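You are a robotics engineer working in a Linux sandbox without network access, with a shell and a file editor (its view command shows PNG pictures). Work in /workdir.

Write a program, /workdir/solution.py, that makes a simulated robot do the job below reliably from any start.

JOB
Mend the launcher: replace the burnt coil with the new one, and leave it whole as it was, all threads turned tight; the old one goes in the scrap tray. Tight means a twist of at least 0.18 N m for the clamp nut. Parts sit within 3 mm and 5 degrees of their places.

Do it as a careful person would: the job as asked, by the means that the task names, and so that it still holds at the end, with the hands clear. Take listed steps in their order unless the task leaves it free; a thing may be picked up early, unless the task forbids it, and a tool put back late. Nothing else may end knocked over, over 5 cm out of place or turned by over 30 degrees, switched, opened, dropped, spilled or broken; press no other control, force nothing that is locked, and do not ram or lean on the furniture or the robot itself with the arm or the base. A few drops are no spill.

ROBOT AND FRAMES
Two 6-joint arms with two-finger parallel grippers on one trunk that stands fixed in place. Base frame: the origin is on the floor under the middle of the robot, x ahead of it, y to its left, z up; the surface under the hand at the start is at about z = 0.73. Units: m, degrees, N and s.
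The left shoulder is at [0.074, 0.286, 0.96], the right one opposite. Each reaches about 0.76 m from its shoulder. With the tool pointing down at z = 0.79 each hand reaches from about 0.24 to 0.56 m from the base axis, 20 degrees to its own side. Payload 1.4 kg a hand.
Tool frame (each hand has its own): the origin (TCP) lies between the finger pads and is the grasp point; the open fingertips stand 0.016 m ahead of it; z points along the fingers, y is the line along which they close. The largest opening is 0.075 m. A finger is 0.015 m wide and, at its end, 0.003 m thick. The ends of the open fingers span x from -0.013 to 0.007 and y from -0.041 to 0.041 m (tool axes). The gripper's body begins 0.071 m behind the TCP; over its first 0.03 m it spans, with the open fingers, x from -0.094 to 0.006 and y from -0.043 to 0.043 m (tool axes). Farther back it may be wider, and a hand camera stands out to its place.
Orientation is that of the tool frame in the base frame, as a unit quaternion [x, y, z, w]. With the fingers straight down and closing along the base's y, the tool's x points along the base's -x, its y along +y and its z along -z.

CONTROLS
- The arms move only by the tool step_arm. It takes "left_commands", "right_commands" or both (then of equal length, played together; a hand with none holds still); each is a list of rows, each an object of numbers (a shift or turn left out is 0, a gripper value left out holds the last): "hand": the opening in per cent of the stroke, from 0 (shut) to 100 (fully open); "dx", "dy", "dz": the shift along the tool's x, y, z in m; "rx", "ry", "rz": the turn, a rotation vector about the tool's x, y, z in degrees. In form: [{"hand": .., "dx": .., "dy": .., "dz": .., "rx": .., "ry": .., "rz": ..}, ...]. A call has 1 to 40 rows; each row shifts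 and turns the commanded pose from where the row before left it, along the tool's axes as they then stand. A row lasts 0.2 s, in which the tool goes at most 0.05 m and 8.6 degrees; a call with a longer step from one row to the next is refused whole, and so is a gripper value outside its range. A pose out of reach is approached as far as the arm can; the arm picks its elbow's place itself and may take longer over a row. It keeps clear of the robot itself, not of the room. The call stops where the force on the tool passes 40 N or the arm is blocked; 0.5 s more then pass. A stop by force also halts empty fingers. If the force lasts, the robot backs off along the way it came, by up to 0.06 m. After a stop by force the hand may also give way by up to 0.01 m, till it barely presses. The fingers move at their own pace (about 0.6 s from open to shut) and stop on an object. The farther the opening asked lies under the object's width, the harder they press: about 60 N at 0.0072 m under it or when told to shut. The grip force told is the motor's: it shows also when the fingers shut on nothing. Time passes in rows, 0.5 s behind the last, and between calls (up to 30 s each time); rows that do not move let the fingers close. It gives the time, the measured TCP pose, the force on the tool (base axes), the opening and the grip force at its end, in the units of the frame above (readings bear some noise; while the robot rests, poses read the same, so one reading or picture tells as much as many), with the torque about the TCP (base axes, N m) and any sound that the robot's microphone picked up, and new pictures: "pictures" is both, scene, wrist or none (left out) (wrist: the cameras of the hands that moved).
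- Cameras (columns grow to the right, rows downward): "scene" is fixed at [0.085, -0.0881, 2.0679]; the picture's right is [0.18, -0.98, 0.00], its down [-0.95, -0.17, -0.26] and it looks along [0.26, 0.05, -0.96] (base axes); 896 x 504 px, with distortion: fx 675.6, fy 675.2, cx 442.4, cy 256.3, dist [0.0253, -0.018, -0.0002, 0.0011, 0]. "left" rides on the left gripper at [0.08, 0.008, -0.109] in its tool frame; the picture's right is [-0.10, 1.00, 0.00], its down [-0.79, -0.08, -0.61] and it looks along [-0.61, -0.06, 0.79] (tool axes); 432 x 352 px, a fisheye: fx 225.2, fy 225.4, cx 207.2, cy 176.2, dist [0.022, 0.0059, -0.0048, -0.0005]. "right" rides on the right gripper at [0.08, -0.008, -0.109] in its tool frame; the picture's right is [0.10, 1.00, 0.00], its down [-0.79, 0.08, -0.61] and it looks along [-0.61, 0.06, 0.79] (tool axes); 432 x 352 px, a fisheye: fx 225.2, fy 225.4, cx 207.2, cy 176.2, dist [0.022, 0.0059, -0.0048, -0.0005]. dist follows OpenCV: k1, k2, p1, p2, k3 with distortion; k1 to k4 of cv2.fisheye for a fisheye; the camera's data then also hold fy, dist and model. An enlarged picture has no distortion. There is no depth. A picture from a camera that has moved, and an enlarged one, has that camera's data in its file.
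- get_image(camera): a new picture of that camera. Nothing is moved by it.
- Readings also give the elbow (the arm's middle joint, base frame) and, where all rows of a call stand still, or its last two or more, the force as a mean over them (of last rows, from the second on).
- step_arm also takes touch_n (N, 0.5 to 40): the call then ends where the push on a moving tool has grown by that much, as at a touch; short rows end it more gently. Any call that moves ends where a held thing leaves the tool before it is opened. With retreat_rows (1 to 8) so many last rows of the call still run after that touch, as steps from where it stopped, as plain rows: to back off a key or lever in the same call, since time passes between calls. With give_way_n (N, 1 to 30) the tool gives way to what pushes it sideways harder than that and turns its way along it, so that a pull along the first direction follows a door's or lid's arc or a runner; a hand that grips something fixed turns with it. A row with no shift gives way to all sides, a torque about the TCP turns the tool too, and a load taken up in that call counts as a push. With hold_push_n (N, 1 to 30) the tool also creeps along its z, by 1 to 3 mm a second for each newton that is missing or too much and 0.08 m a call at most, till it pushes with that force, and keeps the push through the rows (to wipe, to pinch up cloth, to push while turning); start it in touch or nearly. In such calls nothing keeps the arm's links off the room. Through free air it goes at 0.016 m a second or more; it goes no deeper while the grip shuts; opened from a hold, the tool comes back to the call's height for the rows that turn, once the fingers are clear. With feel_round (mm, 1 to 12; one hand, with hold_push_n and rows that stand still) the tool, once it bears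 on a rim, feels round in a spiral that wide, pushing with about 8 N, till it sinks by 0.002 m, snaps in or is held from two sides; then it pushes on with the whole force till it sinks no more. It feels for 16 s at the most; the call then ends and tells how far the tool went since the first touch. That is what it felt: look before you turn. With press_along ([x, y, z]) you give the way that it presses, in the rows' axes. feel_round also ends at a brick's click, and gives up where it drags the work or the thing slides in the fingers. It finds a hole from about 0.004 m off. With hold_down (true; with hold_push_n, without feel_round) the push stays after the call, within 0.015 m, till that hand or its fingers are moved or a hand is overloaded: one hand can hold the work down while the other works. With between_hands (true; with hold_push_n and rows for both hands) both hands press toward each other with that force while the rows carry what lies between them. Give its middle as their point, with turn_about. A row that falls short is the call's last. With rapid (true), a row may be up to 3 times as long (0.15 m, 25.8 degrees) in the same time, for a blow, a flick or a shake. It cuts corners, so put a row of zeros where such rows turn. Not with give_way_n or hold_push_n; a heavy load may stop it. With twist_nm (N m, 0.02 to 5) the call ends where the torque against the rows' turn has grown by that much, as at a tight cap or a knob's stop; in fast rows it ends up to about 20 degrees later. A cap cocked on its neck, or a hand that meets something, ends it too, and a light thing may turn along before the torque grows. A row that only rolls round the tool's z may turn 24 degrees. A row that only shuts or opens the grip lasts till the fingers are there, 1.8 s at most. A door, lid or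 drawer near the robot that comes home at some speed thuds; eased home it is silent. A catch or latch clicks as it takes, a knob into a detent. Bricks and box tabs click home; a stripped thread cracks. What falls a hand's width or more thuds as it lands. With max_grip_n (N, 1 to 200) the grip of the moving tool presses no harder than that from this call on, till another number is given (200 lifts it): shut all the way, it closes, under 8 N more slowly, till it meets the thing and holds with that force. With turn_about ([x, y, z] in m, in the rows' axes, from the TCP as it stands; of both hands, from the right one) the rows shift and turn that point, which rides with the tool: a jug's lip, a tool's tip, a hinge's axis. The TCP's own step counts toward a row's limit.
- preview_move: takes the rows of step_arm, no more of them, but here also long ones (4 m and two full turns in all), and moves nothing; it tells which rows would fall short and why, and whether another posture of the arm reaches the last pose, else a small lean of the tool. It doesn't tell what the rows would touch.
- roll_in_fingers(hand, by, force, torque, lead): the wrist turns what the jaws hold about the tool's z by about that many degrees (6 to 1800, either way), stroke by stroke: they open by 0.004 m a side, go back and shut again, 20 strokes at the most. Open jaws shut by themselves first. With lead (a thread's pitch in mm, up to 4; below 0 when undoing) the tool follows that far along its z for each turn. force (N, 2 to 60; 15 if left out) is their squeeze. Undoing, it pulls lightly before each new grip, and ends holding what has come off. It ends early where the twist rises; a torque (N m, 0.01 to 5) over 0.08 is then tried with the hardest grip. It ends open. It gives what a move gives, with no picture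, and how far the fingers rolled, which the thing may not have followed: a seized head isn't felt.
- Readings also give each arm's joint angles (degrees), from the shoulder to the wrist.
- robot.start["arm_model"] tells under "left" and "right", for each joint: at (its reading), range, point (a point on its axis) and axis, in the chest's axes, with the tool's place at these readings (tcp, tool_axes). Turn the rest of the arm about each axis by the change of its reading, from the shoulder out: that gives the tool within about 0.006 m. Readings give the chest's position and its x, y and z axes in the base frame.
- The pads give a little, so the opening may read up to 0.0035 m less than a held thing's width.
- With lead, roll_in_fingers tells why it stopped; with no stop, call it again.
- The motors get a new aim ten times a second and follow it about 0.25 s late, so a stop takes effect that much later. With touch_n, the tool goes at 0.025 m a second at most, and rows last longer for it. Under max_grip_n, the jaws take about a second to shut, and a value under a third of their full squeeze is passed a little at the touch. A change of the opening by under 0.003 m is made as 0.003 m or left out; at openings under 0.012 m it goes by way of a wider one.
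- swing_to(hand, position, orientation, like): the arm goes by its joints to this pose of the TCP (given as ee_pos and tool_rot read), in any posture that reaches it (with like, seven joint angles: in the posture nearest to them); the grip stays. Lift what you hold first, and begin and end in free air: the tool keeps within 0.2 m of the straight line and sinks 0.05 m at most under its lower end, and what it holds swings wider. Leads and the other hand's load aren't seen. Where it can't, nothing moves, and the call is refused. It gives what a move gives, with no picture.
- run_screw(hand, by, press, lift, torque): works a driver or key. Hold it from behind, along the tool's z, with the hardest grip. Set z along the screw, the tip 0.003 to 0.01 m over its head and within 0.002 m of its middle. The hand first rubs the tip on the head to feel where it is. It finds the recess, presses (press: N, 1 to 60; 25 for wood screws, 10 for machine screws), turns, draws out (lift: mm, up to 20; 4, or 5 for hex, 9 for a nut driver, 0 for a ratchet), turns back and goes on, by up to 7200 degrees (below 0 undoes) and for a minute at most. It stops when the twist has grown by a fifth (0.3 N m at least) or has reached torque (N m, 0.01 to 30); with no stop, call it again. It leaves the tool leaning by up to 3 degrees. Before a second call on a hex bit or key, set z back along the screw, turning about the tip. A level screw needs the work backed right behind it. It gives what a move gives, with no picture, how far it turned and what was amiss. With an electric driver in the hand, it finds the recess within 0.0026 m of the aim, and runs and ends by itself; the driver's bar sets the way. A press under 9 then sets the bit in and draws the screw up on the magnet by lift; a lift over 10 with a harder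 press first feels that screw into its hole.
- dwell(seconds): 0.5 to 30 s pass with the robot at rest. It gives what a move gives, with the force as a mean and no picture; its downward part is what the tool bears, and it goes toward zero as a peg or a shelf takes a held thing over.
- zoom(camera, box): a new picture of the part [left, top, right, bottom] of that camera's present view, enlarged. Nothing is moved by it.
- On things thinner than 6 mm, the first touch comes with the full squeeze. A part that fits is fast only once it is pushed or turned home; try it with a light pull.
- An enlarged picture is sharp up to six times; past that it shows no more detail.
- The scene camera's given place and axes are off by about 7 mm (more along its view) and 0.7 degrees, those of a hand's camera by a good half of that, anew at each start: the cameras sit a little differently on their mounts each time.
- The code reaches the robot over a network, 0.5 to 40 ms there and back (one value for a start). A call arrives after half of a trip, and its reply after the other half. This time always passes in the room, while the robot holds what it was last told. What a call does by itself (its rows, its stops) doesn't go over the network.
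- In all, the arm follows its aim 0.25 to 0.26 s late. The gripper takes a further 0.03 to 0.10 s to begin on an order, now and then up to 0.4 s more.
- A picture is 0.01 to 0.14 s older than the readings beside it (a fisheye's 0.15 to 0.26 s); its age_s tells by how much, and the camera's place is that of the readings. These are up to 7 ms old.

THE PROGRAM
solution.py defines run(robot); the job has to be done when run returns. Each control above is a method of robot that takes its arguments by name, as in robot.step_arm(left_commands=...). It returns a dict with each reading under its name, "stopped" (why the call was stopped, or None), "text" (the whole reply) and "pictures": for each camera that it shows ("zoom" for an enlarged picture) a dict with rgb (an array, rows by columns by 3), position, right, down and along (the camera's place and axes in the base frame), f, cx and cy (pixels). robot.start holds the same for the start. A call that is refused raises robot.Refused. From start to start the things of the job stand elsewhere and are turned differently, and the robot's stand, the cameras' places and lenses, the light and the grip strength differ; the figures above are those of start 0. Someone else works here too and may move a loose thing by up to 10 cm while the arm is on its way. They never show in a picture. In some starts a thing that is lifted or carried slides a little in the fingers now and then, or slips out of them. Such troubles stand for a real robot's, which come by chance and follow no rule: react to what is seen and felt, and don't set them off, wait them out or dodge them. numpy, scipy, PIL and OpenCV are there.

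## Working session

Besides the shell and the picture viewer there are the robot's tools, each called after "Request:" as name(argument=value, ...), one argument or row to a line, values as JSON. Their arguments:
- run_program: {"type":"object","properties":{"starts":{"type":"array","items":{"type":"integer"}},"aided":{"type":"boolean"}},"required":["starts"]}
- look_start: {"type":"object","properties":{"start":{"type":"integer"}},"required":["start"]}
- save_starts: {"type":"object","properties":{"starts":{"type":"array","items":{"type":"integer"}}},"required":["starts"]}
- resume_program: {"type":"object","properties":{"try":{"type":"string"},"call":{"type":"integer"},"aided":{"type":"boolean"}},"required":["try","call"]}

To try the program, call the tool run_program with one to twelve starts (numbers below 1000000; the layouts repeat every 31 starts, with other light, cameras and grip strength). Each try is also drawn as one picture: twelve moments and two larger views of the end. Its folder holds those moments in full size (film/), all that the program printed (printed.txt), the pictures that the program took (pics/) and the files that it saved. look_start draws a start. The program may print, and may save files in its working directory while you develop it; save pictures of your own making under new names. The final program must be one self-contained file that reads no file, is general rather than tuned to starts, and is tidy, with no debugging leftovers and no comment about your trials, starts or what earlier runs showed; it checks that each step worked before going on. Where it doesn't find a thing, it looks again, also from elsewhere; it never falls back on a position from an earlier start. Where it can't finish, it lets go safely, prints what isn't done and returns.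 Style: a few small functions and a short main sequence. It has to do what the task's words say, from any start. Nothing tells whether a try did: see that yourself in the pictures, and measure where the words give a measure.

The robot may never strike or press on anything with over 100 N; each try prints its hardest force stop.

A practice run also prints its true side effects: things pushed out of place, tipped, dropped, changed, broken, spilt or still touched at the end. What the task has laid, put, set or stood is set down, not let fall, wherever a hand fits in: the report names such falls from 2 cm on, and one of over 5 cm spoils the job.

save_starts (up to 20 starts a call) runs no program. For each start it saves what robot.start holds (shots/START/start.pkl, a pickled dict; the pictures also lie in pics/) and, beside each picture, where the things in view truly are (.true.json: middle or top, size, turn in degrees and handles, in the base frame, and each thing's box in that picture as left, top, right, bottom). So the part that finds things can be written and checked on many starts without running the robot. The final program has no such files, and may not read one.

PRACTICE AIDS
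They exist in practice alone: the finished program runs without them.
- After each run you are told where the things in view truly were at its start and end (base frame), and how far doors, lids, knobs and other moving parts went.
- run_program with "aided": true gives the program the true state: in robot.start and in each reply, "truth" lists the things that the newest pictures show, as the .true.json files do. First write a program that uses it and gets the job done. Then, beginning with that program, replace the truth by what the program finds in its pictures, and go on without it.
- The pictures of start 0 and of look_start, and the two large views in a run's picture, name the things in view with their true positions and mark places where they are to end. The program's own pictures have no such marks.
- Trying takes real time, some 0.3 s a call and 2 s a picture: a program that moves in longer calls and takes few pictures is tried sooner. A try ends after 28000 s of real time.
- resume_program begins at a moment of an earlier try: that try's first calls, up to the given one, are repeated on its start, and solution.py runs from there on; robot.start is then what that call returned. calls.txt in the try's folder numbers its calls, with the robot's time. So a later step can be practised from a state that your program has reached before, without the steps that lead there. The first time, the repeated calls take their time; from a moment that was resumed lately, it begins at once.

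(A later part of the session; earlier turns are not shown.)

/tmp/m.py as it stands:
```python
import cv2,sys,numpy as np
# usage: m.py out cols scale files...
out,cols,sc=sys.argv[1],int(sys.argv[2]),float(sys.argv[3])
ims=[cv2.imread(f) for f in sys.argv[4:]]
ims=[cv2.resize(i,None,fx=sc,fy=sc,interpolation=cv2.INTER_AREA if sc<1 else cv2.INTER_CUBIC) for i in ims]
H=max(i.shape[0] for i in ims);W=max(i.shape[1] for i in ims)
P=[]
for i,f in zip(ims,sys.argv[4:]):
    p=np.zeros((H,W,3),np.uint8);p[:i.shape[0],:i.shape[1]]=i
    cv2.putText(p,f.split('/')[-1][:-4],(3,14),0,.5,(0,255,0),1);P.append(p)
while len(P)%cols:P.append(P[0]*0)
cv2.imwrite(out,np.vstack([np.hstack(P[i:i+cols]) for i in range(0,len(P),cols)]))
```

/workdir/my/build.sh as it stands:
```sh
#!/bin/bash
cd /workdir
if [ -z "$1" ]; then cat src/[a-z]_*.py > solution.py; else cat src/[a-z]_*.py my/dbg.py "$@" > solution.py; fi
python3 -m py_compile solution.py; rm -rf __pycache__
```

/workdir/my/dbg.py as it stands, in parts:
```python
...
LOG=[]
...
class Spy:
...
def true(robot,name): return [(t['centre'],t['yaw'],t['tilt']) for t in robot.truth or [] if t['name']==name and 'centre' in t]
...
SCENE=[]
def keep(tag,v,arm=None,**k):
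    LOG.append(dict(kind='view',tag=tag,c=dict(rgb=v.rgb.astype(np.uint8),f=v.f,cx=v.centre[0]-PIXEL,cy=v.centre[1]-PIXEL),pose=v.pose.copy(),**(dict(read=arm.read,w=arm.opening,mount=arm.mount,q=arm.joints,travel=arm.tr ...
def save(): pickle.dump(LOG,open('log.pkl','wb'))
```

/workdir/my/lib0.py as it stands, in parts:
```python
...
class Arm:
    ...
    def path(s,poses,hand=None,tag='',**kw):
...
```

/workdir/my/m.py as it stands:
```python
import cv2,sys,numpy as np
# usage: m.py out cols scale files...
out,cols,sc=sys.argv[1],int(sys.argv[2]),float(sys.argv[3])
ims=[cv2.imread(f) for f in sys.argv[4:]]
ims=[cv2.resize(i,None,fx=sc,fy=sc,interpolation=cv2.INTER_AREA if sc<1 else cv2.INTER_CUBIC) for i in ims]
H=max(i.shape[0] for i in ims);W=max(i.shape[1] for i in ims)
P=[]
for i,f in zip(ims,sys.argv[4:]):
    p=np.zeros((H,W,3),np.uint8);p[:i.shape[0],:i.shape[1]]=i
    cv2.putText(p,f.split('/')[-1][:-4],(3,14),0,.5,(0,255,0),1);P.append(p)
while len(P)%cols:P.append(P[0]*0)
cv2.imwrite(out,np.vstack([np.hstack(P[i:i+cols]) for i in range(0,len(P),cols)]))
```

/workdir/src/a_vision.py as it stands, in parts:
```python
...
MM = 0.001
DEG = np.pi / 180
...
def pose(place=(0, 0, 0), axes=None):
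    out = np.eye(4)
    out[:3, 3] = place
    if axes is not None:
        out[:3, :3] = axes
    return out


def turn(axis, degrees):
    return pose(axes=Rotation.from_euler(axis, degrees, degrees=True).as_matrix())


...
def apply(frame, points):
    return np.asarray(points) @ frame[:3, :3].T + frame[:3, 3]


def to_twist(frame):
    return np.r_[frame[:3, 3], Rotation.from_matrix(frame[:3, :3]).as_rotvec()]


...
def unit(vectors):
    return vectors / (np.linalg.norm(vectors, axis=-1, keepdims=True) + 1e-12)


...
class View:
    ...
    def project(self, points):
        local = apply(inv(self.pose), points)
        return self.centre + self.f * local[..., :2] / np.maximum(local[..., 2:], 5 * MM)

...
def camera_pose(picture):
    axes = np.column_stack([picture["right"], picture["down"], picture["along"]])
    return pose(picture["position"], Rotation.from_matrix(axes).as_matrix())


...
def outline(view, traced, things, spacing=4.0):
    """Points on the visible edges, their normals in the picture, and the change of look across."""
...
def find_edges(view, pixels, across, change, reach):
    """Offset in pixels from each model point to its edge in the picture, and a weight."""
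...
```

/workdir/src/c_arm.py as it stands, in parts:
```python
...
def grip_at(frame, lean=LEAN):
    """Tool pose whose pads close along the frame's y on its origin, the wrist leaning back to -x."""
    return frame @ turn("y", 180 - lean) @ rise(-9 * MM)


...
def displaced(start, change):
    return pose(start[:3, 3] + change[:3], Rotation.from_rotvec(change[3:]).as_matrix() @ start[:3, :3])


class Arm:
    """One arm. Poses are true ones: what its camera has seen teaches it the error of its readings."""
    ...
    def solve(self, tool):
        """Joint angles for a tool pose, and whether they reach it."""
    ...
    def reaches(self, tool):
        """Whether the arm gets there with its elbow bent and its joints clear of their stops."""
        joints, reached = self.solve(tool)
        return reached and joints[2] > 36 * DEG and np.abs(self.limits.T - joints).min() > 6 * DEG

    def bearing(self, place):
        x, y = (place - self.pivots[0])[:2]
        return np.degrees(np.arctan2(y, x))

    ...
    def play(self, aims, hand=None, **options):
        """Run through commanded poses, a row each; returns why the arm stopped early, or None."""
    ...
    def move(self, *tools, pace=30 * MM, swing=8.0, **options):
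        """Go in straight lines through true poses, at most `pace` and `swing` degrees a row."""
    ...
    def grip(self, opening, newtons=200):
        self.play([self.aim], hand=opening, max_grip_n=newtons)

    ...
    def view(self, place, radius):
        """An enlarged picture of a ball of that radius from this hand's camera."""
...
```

View /workdir/start0/pics/000_scene.png

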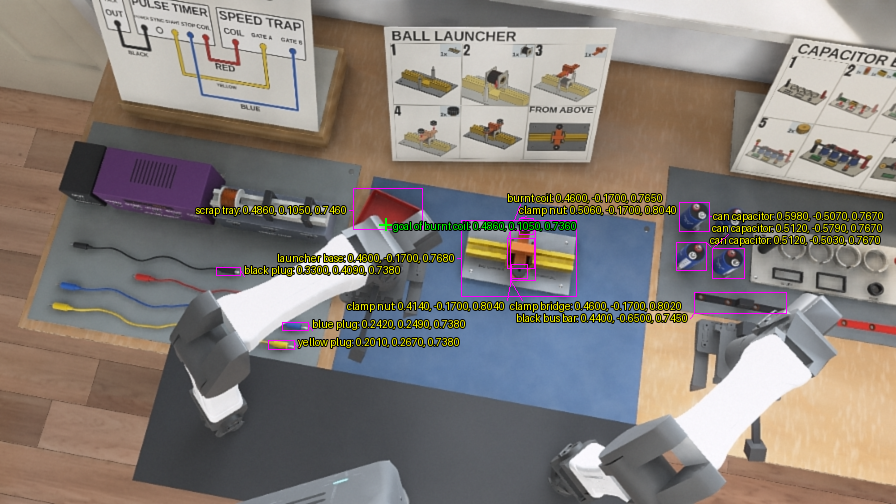

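View /workdir/my/sc0.jpg

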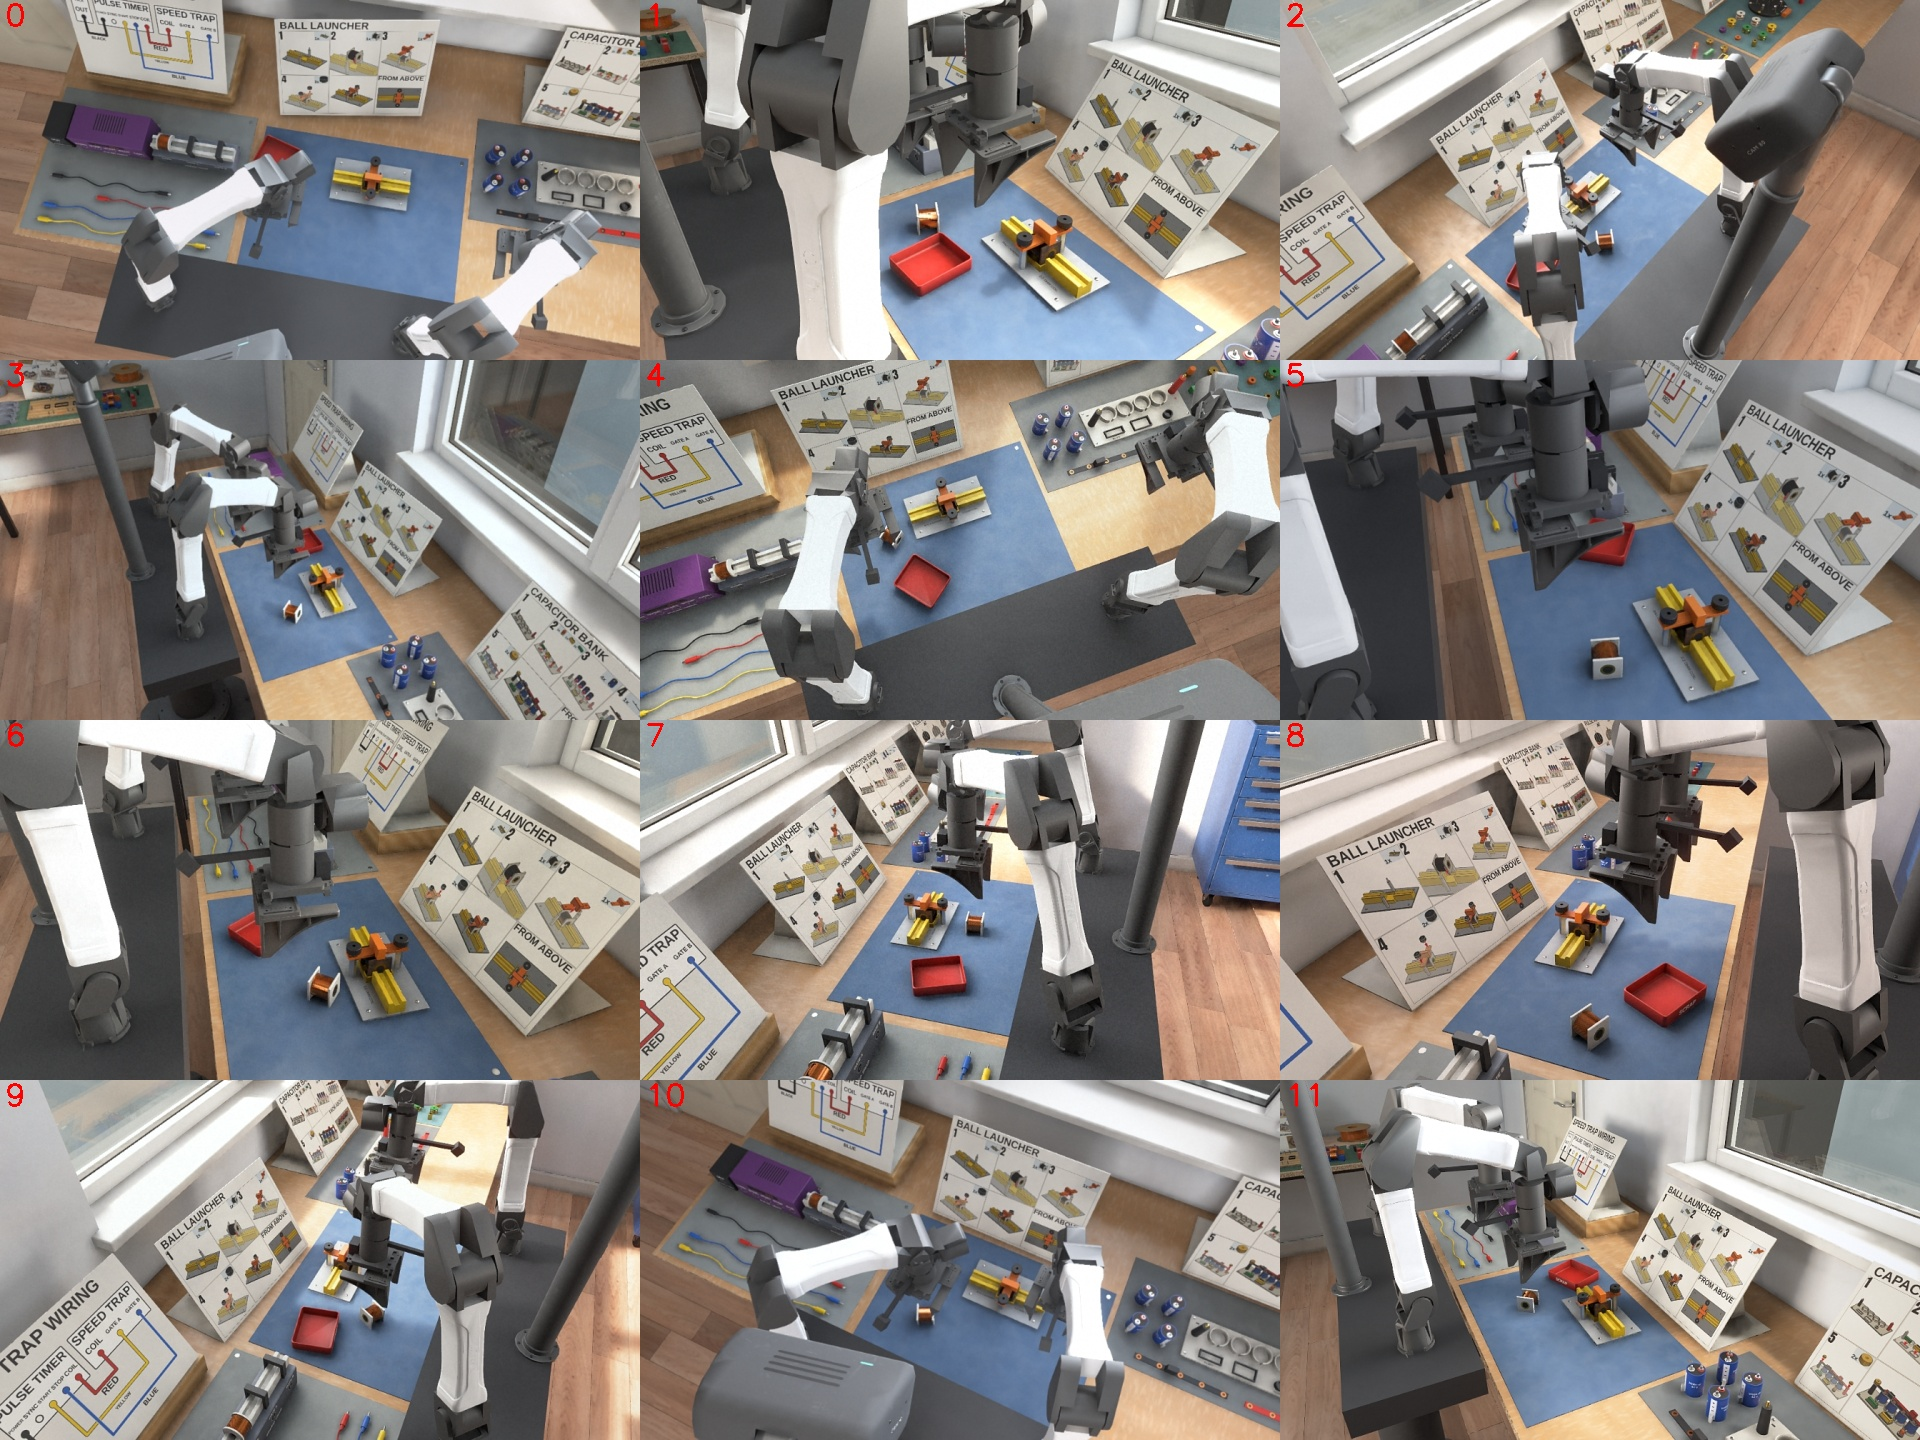

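```bash
cd /workdir && cat > my/lay.py <<'E'
import json,glob,pickle,numpy as np
def layout(s):
    T={}
    for f in glob.glob(f'/workdir/shots/{s}/pics/*.true.json'):
        for t in json.load(open(f))['things']:
            if 'centre' in t: T.setdefault(t['name'],t)
    return T
if __name__=='__main__':
  for s in range(31):
    T=layout(s);st=pickle.load(open(f'shots/{s}/start.pkl','rb'))
    g=lambda n:(T[n]['centre'][:2],T[n]['yaw']) if n in T else None
    print(s,'L',g('launcher base'),'C',g('new coil'),'T',g('scrap tray'),'l',np.round(st['left_ee_pos'],2),'r',np.round(st['right_ee_pos'],2),np.round(st['chest position'],3))
E
python3 my/lay.py; python3 -c "
import pickle,numpy as np
st=pickle.load(open('shots/0/start.pkl','rb'))
for k,v in st['arm_model']['right'].items(): print(k,v)
print([k for k in st['pictures']['right']])
"; python3 my/m.py my/a.jpg 5 0.9 runs/005_start5/{rw,h0w,h1w,h2w,h3w,h4w,h5w,h2n,h4n,rf}.png runs/005_start13/{rw,h0w,h3w,h3n,lf}.png
```

```text
0 L ([0.46, -0.17], -90.0) C ([0.36, 0.171], 72.0) T ([0.486, 0.105], -106.0) l [0.27 0.05 0.96] r [ 0.23 -0.49  0.99] [0.   0.   0.96]
1 L ([0.51, -0.07], -90.0) C ([0.381, 0.135], 156.0) T ([0.326, 0.023], -174.0) l [0.31 0.12 0.96] r [ 0.3  -0.15  1.02] [ 0.   -0.    0.96]
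2 L ([0.46, -0.17], -90.0) C ([0.318, -0.108], 47.0) T ([0.404, 0.078], -70.0) l [0.27 0.06 0.96] r [ 0.34 -0.27  0.96] [ 0.   -0.    0.96]
3 L ([0.51, -0.17], -90.0) C ([0.369, -0.238], -44.0) T ([0.526, 0.087], -85.0) l [0.27 0.03 0.96] r [ 0.32 -0.23  0.96] [0.   0.   0.96]
4 L ([0.46, -0.02], -90.0) C ([0.423, 0.15], -139.0) T ([0.281, 0.11], -142.0) l [0.35 0.18 0.96] r [ 0.27 -0.45  0.99] [-0.    0.    0.96]
5 L ([0.56, -0.22], -90.0) C ([0.407, -0.228], -103.0) T ([0.513, 0.073], -123.0) l [0.27 0.04 0.96] r [ 0.3  -0.25  1.  ] [0.   0.   0.96]
6 L ([0.51, -0.17], -90.0) C ([0.4, -0.201], -40.0) T ([0.325, 0.001], -147.0) l [0.27 0.04 0.99] r [ 0.29 -0.27  0.96] [0.   0.   0.96]
7 L ([0.46, -0.12], -90.0) C ([0.326, -0.119], 5.0) T ([0.364, 0.088], 23.0) l [0.27 0.03 0.98] r [ 0.37 -0.31  0.96] [-0.    0.    0.96]
8 L ([0.51, -0.07], -90.0) C ([0.396, 0.19], -25.0) T ([0.301, 0.056], -117.0) l [0.32 0.1  0.96] r [ 0.31 -0.13  0.96] [ 0.   -0.    0.96]
9 L ([0.46, -0.17], -90.0) C ([0.326, -0.029], 60.0) T ([0.439, 0.069], -78.0) l [0.27 0.06 0.96] r [ 0.32 -0.24  1.02] [-0.   -0.    0.96]
10 L ([0.46, -0.07], -90.0) C ([0.306, 0.103], 115.0) T ([0.471, 0.183], -88.0) l [0.26 0.09 1.01] r [ 0.35 -0.19  0.96] [-0.    0.    0.96]
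11 L ([0.51, -0.22], -90.0) C ([0.358, -0.097], -129.0) T ([0.529, -0.013], -68.0) l [0.27 0.01 0.98] r [ 0.29 -0.27  0.96] [0.   0.   0.96]
12 L ([0.51, -0.22], -90.0) C ([0.313, -0.07], -35.0) T ([0.553, -0.025], -100.0) l [0.27 0.02 0.96] r [ 0.34 -0.28  0.99] [0.   0.   0.96]
13 L ([0.46, -0.12], -90.0) C ([0.322, 0.008], -143.0) T ([0.448, 0.12], -113.0) l [0.32 0.09 0.96] r [ 0.32 -0.23  0.96] [0.   0.   0.96]
14 L ([0.46, -0.12], -90.0) C ([0.331, 0.08], 130.0) T ([0.526, 0.129], -75.0) l [0.32 0.08 0.96] r [ 0.34 -0.21  0.96] [ 0.   -0.    0.96]
15 L ([0.51, -0.07], -90.0) C ([0.283, 0.26], -115.0) T ([0.333, -0.015], 78.0) l [0.32 0.09 0.96] r [ 0.31 -0.13  0.96] [0.   0.   0.96]
16 L ([0.46, -0.12], -90.0) C ([0.301, -0.006], 157.0) T ([0.527, 0.116], -66.0) l [0.27 0.07 0.99] r [ 0.29 -0.16  1.03] [-0.   -0.    0.96]
17 L ([0.46, -0.22], -90.0) C ([0.274, -0.075], 40.0) T ([0.423, 0.02], -162.0) l [ 0.27 -0.    0.96] r [ 0.33 -0.37  0.96] [0.   0.   0.96]
18 L ([0.46, -0.22], -90.0) C ([0.297, -0.163], -17.0) T ([0.377, -0.019], -98.0) l [0.27 0.02 0.99] r [ 0.32 -0.4   1.03] [-0.    0.    0.96]
19 L ([0.46, -0.07], -90.0) C ([0.46, 0.243], -37.0) T ([0.413, 0.141], 179.0) l [0.3  0.14 0.96] r [ 0.3  -0.14  0.96] [ 0.   -0.    0.96]
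20 L ([0.51, -0.17], -90.0) C ([0.276, 0.147], -96.0) T ([0.352, 0.013], -110.0) l [0.27 0.03 0.96] r [ 0.35 -0.28  0.96] [ 0.   -0.    0.96]
21 L ([0.46, -0.07], -90.0) C ([0.299, 0.021], -125.0) T ([0.349, 0.167], 49.0) l [0.36 0.17 0.96] r [ 0.35 -0.19  0.96] [ 0.   -0.    0.96]
22 L ([0.51, -0.17], -90.0) C ([0.345, -0.047], -133.0) T ([0.439, 0.079], -116.0) l [0.27 0.02 0.96] r [ 0.29 -0.27  1.  ] [ 0.   -0.    0.96]
23 L ([0.51, -0.22], -90.0) C ([0.285, 0.094], -58.0) T ([0.426, -0.002], 119.0) l [0.27 0.01 0.96] r [ 0.31 -0.25  1.02] [-0.    0.    0.96]
24 L ([0.46, -0.02], -90.0) C ([0.236, 0.132], 72.0) T ([0.483, 0.183], 110.0) l [0.31 0.13 0.96] r [ 0.27 -0.44  0.98] [-0.   -0.    0.96]
25 L ([0.51, -0.17], -90.0) C ([0.337, 0.145], -12.0) T ([0.497, 0.065], -56.0) l [0.26 0.08 1.  ] r [ 0.31 -0.25  1.02] [0.   0.   0.96]
26 L ([0.46, -0.12], -90.0) C ([0.38, 0.125], -19.0) T ([0.281, -0.021], -96.0) l [0.26 0.07 1.01] r [ 0.31 -0.24  1.  ] [-0.    0.    0.96]
27 L ([0.51, -0.07], -90.0) C ([0.302, 0.234], 145.0) T ([0.467, 0.194], 112.0) l [0.31 0.12 0.99] r [ 0.3  -0.15  1.02] [-0.   -0.    0.96]
28 L ([0.46, -0.12], -90.0) C ([0.259, -0.087], 48.0) T ([0.461, 0.106], -116.0) l [0.27 0.04 0.96] r [ 0.34 -0.21  0.96] [-0.   -0.    0.96]
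29 L ([0.46, -0.12], -90.0) C ([0.42, 0.088], -88.0) T ([0.301, -0.084], -65.0) l [0.27 0.05 0.96] r [ 0.28 -0.18  1.01] [0.   0.   0.96]
30 L ([0.46, -0.12], -90.0) C ([0.327, -0.14], 171.0) T ([0.266, 0.011], -71.0) l [0.27 0.02 0.96] r [ 0.3  -0.26  1.01] [0.   0.   0.96]
at [-42.29, 3.27, 0.0, 98.57, 77.99, 90.5, -42.05]
range [[-148.0, 173.0], [-88.0, 118.0], [0.0, 0.0], [2.0, 175.0], [-88.0, 88.0], [2.0, 178.0], [-118.0, 118.0]]
point [[0.06, -0.3, -0.0409], [0.0748, -0.3134, 0.0], [0.0748, -0.3134, 0.0], [0.0859, -0.3236, 0.2636], [0.2724, -0.4932, 0.2721], [0.3018, -0.5199, 0.1982], [0.2725, -0.4937, 0.1628]]
axis [[0.0, 0.0, 1.0], [0.6729, 0.7397, 0.0], [0.0, 0.0, 0.0], [0.6729, 0.7397, 0.0], [0.6729, 0.7397, 0.0], [-0.7397, 0.6729, -0.003], [-0.0037, -0.0085, -1.0]]
slides [False, False, False, False, False, False, False]
tcp [0.228, -0.4946, 0.0319]
tool_axes [[-1.0, 0.0042, 0.0036], [0.0042, 1.0, -0.0086], [-0.0037, -0.0085, -1.0]]
['position', 'right', 'down', 'along', 'f', 'cx', 'cy', 'fy', 'dist', 'model', 'age_s', 'rgb']
```

View /workdir/my/a.jpg

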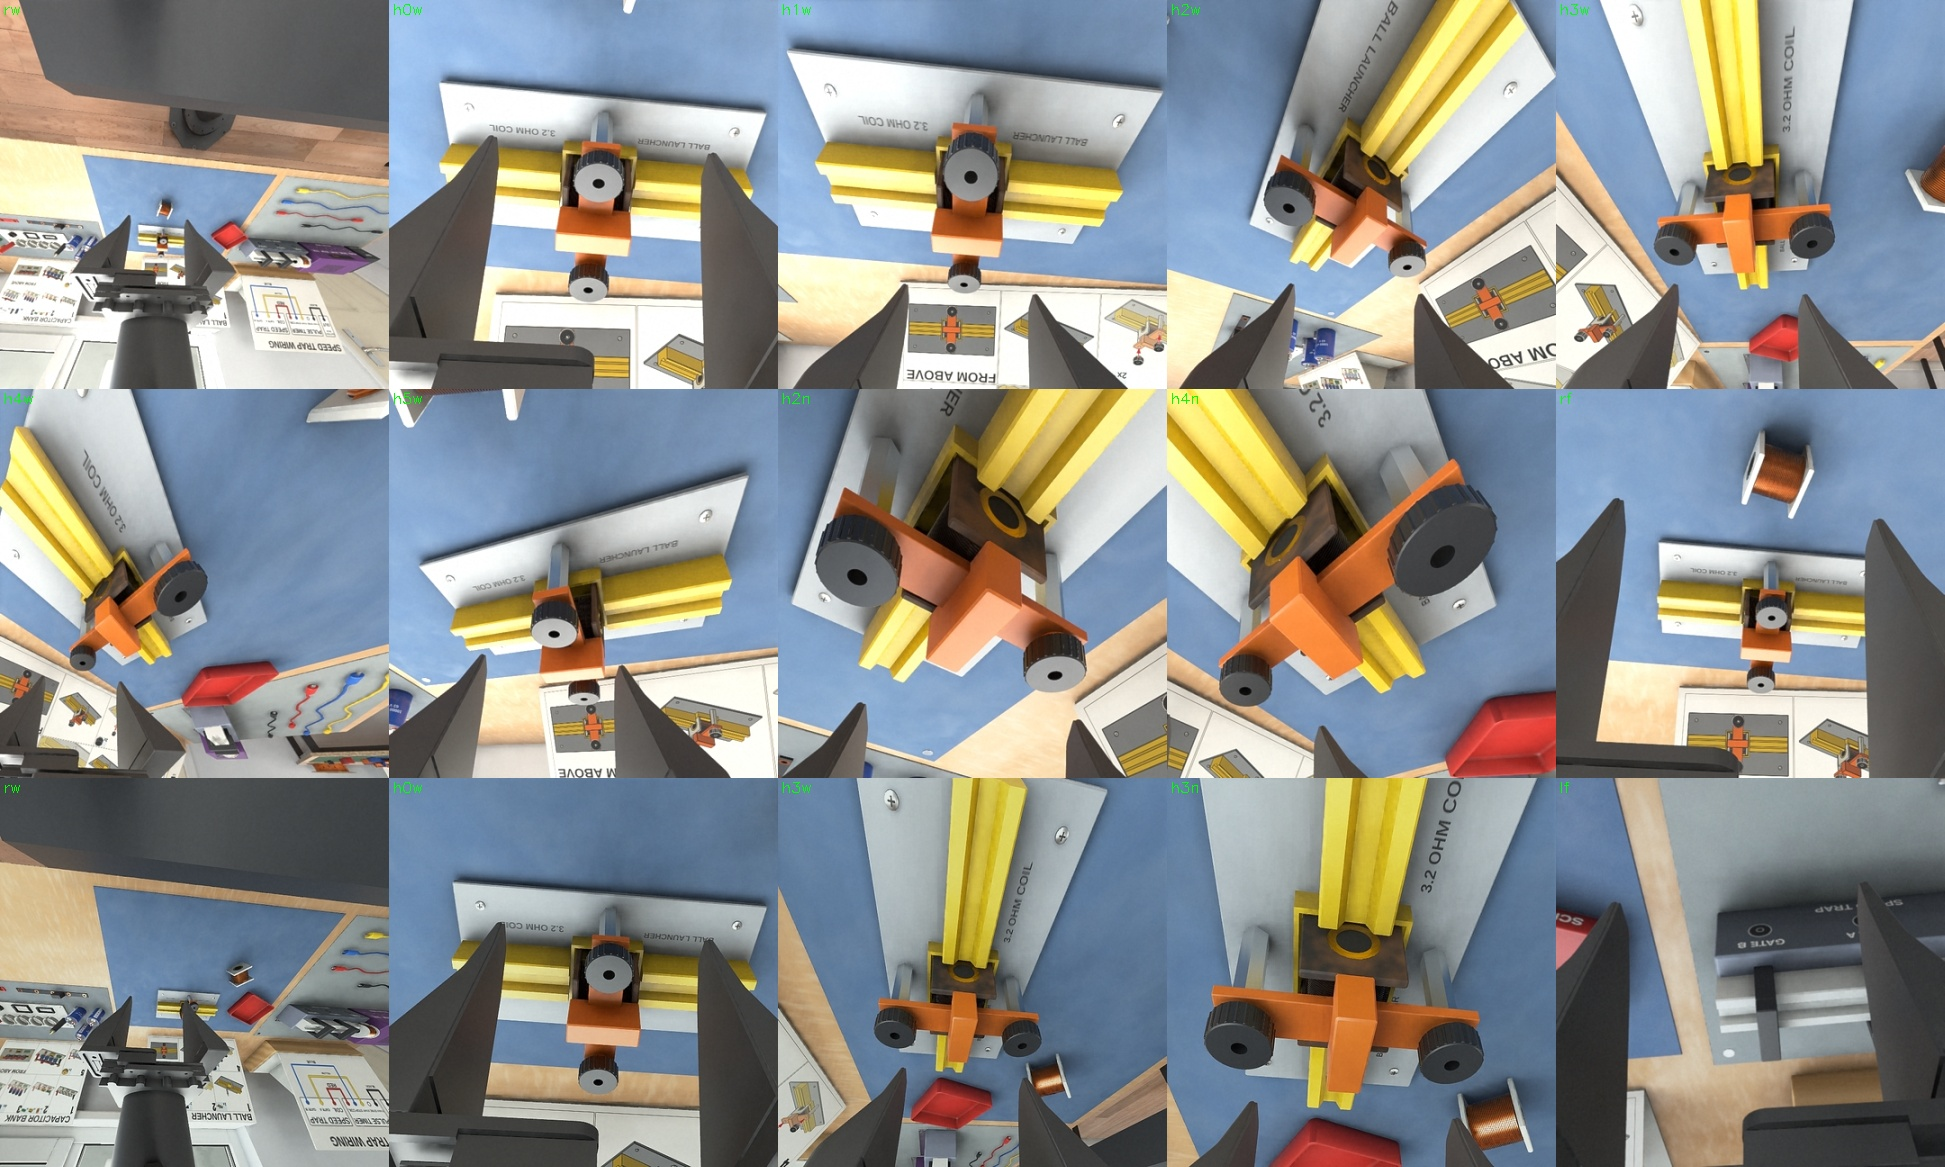

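```bash
cd /workdir && cat > my/ld.py <<'E'
# loads the concatenated sources into the caller's namespace: from ld import *
import glob,pickle,sys,time,json,os
sys.path.insert(0,'/workdir/my')
_src=''.join(open(f).read() for f in sorted(glob.glob('/workdir/src/[a-z]_*.py')))
open('/tmp/allsrc.py','w').write(_src)
exec(compile(_src,'/tmp/allsrc.py','exec'))
np.set_printoptions(precision=2,suppress=True,linewidth=200)
def draw(v,traced,things,k=2,txt=''):
    im=cv2.resize(v.rgb[...,::-1].astype(np.uint8),None,fx=k,fy=k,interpolation=cv2.INTER_CUBIC)
    if traced:
        P,a,c=outline(v,traced,things)
        if len(P):
            uv=v.project(P);m,w=find_edges(v,uv,a,c,2)
            for p,mm,ww in zip(uv,m,w):
                cv2.circle(im,tuple(np.round(((p+.5)*k-.5)*16).astype(int).tolist()),int(10*k),(0,255,0) if abs(mm)<1 and ww>.1 else (255,0,255),-1,cv2.LINE_AA,4)
    cv2.putText(im,txt,(4,16),0,.5,(0,0,0),3);cv2.putText(im,txt,(4,16),0,.5,(0,255,255),1)
    return im
def montage(ims,cols,out='/workdir/my/a.jpg'):
    H=max(i.shape[0] for i in ims);W=max(i.shape[1] for i in ims);P=[]
    for i in ims:
        p=np.zeros((H,W,3),np.uint8);p[:i.shape[0],:i.shape[1]]=i;P.append(p)
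    while len(P)%cols:P.append(P[0]*0)
    cv2.imwrite(out,np.vstack([np.hstack(P[i:i+cols]) for i in range(0,len(P),cols)]),[1,92])
def tw(T): return to_twist(T)/np.repeat([MM,DEG],3)
def mmdeg(v): return np.round(v/np.repeat([MM,DEG],3),1)
class Fake:
    def __init__(s,k): s.start=pickle.load(open(f'/workdir/shots/{k}/start.pkl','rb'))
E
cat > /tmp/t.py <<'E'
import sys;sys.path.insert(0,'/workdir/my')
from ld import *
a=Arm(Fake(0),'right')
for x in (.33,.38):
 for z in (1.0,1.04,1.08,1.12):
  for lean in (0,5,10,20):
    t=grip_at(pose((x,-.08,z)),lean);t0=time.time();q,ok=a.solve(t)
    print(x,z,lean,a.reaches(t),np.degrees(q).round(),(t@a.mount)[:3,3],round(time.time()-t0,4))
E
python3 /tmp/t.py; python3 my/m.py my/a.jpg 2 1 shots/{19,24,15,30}/pics/000_scene.png
```

```text
0.33 1.0 0 False [35. 26. 66. 88. 90. 35.] [ 0.25 -0.09  1.12] 0.0072
0.33 1.0 5 False [36. 22. 71. 83. 93. 36.] [ 0.24 -0.09  1.11] 0.0014
0.33 1.0 10 True [38. 17. 77. 78. 96. 37.] [ 0.23 -0.09  1.1 ] 0.0014
0.33 1.0 20 True [ 41.  10.  87.  68. 103.  39.] [ 0.21 -0.09  1.08] 0.0013
0.33 1.04 0 False [35. 31. 47. 88. 90. 35.] [ 0.25 -0.09  1.16] 0.0068
0.33 1.04 5 False [36. 25. 57. 88. 93. 36.] [ 0.24 -0.09  1.15] 0.0077
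0.33 1.04 10 False [38. 20. 64. 88. 96. 37.] [ 0.23 -0.09  1.14] 0.0079
0.33 1.04 20 True [ 41.  11.  76.  78. 103.  39.] [ 0.21 -0.09  1.12] 0.0016
0.33 1.08 0 False [35. 31. 36. 88. 90. 35.] [ 0.25 -0.09  1.2 ] 0.0077
0.33 1.08 5 False [36. 35. 26. 88. 93. 36.] [ 0.24 -0.09  1.19] 0.008
0.33 1.08 10 False [38. 28. 40. 88. 96. 37.] [ 0.23 -0.09  1.18] 0.0076
0.33 1.08 20 False [ 41.  16.  61.  88. 103.  39.] [ 0.21 -0.09  1.16] 0.0066
0.33 1.12 0 False [35. 25. 36. 84. 90. 35.] [ 0.25 -0.09  1.24] 0.0063
0.33 1.12 5 False [36. 21. 46. 88. 93. 36.] [ 0.24 -0.09  1.23] 0.0069
0.33 1.12 10 False [38. 37. 14. 88. 96. 37.] [ 0.23 -0.09  1.22] 0.0077
0.33 1.12 20 False [ 41.  32.  15.  88. 103.  39.] [ 0.21 -0.09  1.2 ] 0.0078
0.38 1.0 0 False [31. 40. 43. 88. 90. 31.] [ 0.3  -0.09  1.12] 0.0078
0.38 1.0 5 False [32. 33. 54. 88. 93. 32.] [ 0.29 -0.09  1.11] 0.0078
0.38 1.0 10 True [33. 28. 62. 82. 95. 33.] [ 0.28 -0.09  1.1 ] 0.0016
0.38 1.0 20 True [ 36.  18.  76.  69. 102.  34.] [ 0.26 -0.09  1.08] 0.0016
0.38 1.04 0 False [31. 37. 36. 88. 90. 31.] [ 0.3  -0.09  1.16] 0.0073
0.38 1.04 5 False [32. 45. 18. 88. 93. 32.] [ 0.29 -0.09  1.15] 0.0066
0.38 1.04 10 False [33. 33. 45. 88. 95. 33.] [ 0.28 -0.09  1.14] 0.0067
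0.38 1.04 20 True [ 36.  21.  63.  79. 102.  34.] [ 0.26 -0.09  1.12] 0.0015
0.38 1.08 0 False [31. 33. 36. 84. 90. 31.] [ 0.3  -0.09  1.2 ] 0.0071
0.38 1.08 5 False [32. 32. 36. 87. 93. 32.] [ 0.29 -0.09  1.19] 0.007
0.38 1.08 10 False [33. 26. 46. 88. 95. 33.] [ 0.28 -0.09  1.18] 0.0075
0.38 1.08 20 False [ 36.  27.  44.  88. 102.  34.] [ 0.26 -0.09  1.16] 0.0077
0.38 1.12 0 False [31. 29. 36. 80. 90. 31.] [ 0.3  -0.09  1.24] 0.0078
0.38 1.12 5 False [32. 28. 36. 81. 93. 32.] [ 0.29 -0.09  1.23] 0.0078
0.38 1.12 10 False [33. 27. 36. 82. 95. 33.] [ 0.28 -0.09  1.22] 0.0075
0.38 1.12 20 False [ 36.  23.  44.  87. 102.  34.] [ 0.26 -0.09  1.2 ] 0.007
```

View /workdir/my/a.jpg

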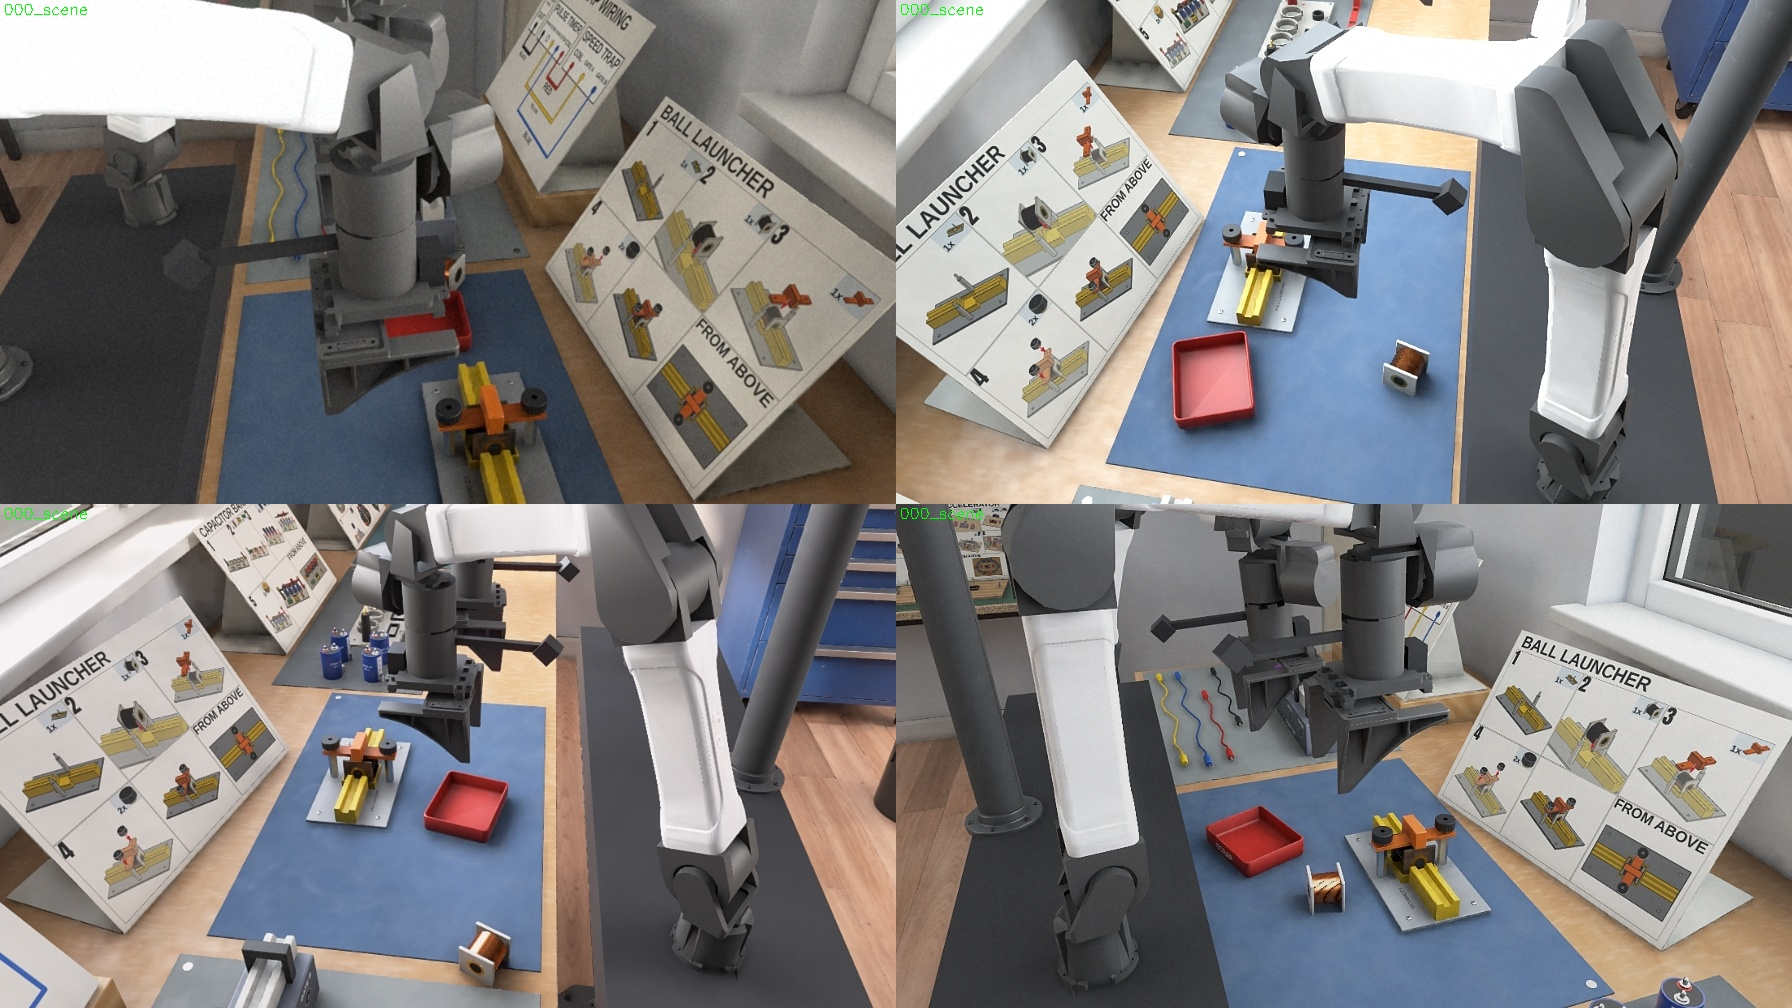

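```bash
cd /workdir && cat > /tmp/t.py <<'E'
import sys;sys.path.insert(0,'/workdir/my')
from ld import *
def ray(s,u,v):
    c=Fake(s).start['pictures']['scene'];K=np.array([[c['f'],0,c['cx']],[0,c['fy'],c['cy']],[0,0,1]])
    p=cv2.undistortPoints(np.array([[[u,v]]],float),K,np.array(c['dist']))[0,0]
    T=camera_pose(c);return T[:3,3],unit(T[:3,:3]@np.r_[p,1])
def tri(*R):
    A=sum(np.eye(3)-np.outer(d,d) for o,d in R);b=sum((np.eye(3)-np.outer(d,d))@o for o,d in R);p=np.linalg.solve(A,b)
    return p.round(3),[round(np.linalg.norm(np.cross(p-o,d)),3) for o,d in R]
np.set_printoptions(precision=3)
print(tri(ray(4,714,262),ray(11,246,416),ray(3,336,416)))
def atz(s,u,v,z): o,d=ray(s,u,v);return o+d*(z-o[2])/d[2]
for z in (.86,.88,.895): print(z,atz(24,574,400,z),atz(15,598,450,z),atz(30,360,450,z),atz(19,170,450,z),atz(0,450,401,z))
E
python3 /tmp/t.py
cat > my/exp4.py <<'E'
def run(robot):
    robot=Spy(robot);SCENE.append(robot.start['pictures']['scene'])
    a=Arm(robot,'right');b=Arm(robot,'left')
    LOG.append(dict(kind='start',start=robot.start))
    try:
        b.move(grip_at(pose((.27,.33,.98)),10))
        a.move(grip_at(pose((.36,-.08,.99)),8))
        keep('survey',a.view([.40,-.05,.732],.4),a)
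        keep('fing',a.view(apply(a.tool,[0,0,0]),.052),a)
        robot.get_image(camera='right');T={t['name']:t for t in robot.start['truth']+robot.truth if 'centre' in t}
        LOG.append(dict(kind='truth',T=T))
        L=np.array(T['launcher base']['centre'])
        keep('launcher',a.view(L,.15),a)
        for n,r in (('new coil',.06),('scrap tray',.11)):
            if n in T: keep(n,a.view(T[n]['centre'],r),a)
        a.move(grip_at(pose((L[0]-.17,L[1]-.17,.87)),0))
        for w in (.075,.03):
            a.grip(w);keep('fing',a.view(apply(a.tool,[0,0,0]),.052),a)
        a.move(grip_at(pose((L[0]-.1,L[1]-.1,.87)),25))
        if 'new coil' in T:
            C=np.array(T['new coil']['centre']);arm=a if C[1]<.03 else b
            y=(T['new coil']['yaw']+90-arm.bearing(C)+90)%180-90+arm.bearing(C)
            for yy,h in ((arm.bearing(C),.12),(y,.07)):
                t=grip_at(pose(C+[0,0,h])@turn('z',yy),10)
                if arm.reaches(t):
                    arm.move(t,hand=.06);keep('coilnear',arm.view(C,.05),arm)
                    if 'scrap tray' in T: keep('traynear',arm.view(T['scrap tray']['centre'],.1),arm)
    finally: save()
E
cat > my/exp5.py <<'E'
def run(robot):
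    robot=Spy(robot)
    a=Arm(robot,'right');b=Arm(robot,'left')
    LOG.append(dict(kind='start',start=robot.start))
    try:
        b.move(grip_at(pose((.27,.33,.98)),10))
        a.move(grip_at(pose((.48,-.12,.87))))
        for ax in (2,0,1):
            for s in [-1]*10+[1]*10+[-1]*8:
                d=np.zeros(6);d[ax]=s*.0008
                a.play([displaced(a.aim,d)])
                LOG.append(dict(kind='step',ax=ax,aim=a.aim,read=a.read,q=a.joints,f=a.force,m=a.moment))
    finally: save()
E
my/build.sh my/exp4.py
```

```text
(array([ 0.149, -0.429,  0.861]), [np.float64(0.013), np.float64(0.037), np.float64(0.024)])
0.86 [0.157 0.219 0.86 ] [0.17  0.334 0.86 ] [ 0.201 -0.336  0.86 ] [ 0.151 -0.133  0.86 ] [ 0.153 -0.089  0.86 ]
0.88 [0.16  0.231 0.88 ] [0.174 0.35  0.88 ] [ 0.198 -0.356  0.88 ] [ 0.158 -0.15   0.88 ] [ 0.151 -0.089  0.88 ]
0.895 [0.162 0.239 0.895] [0.176 0.362 0.895] [ 0.195 -0.372  0.895] [ 0.163 -0.163  0.895] [ 0.151 -0.089  0.895]
```

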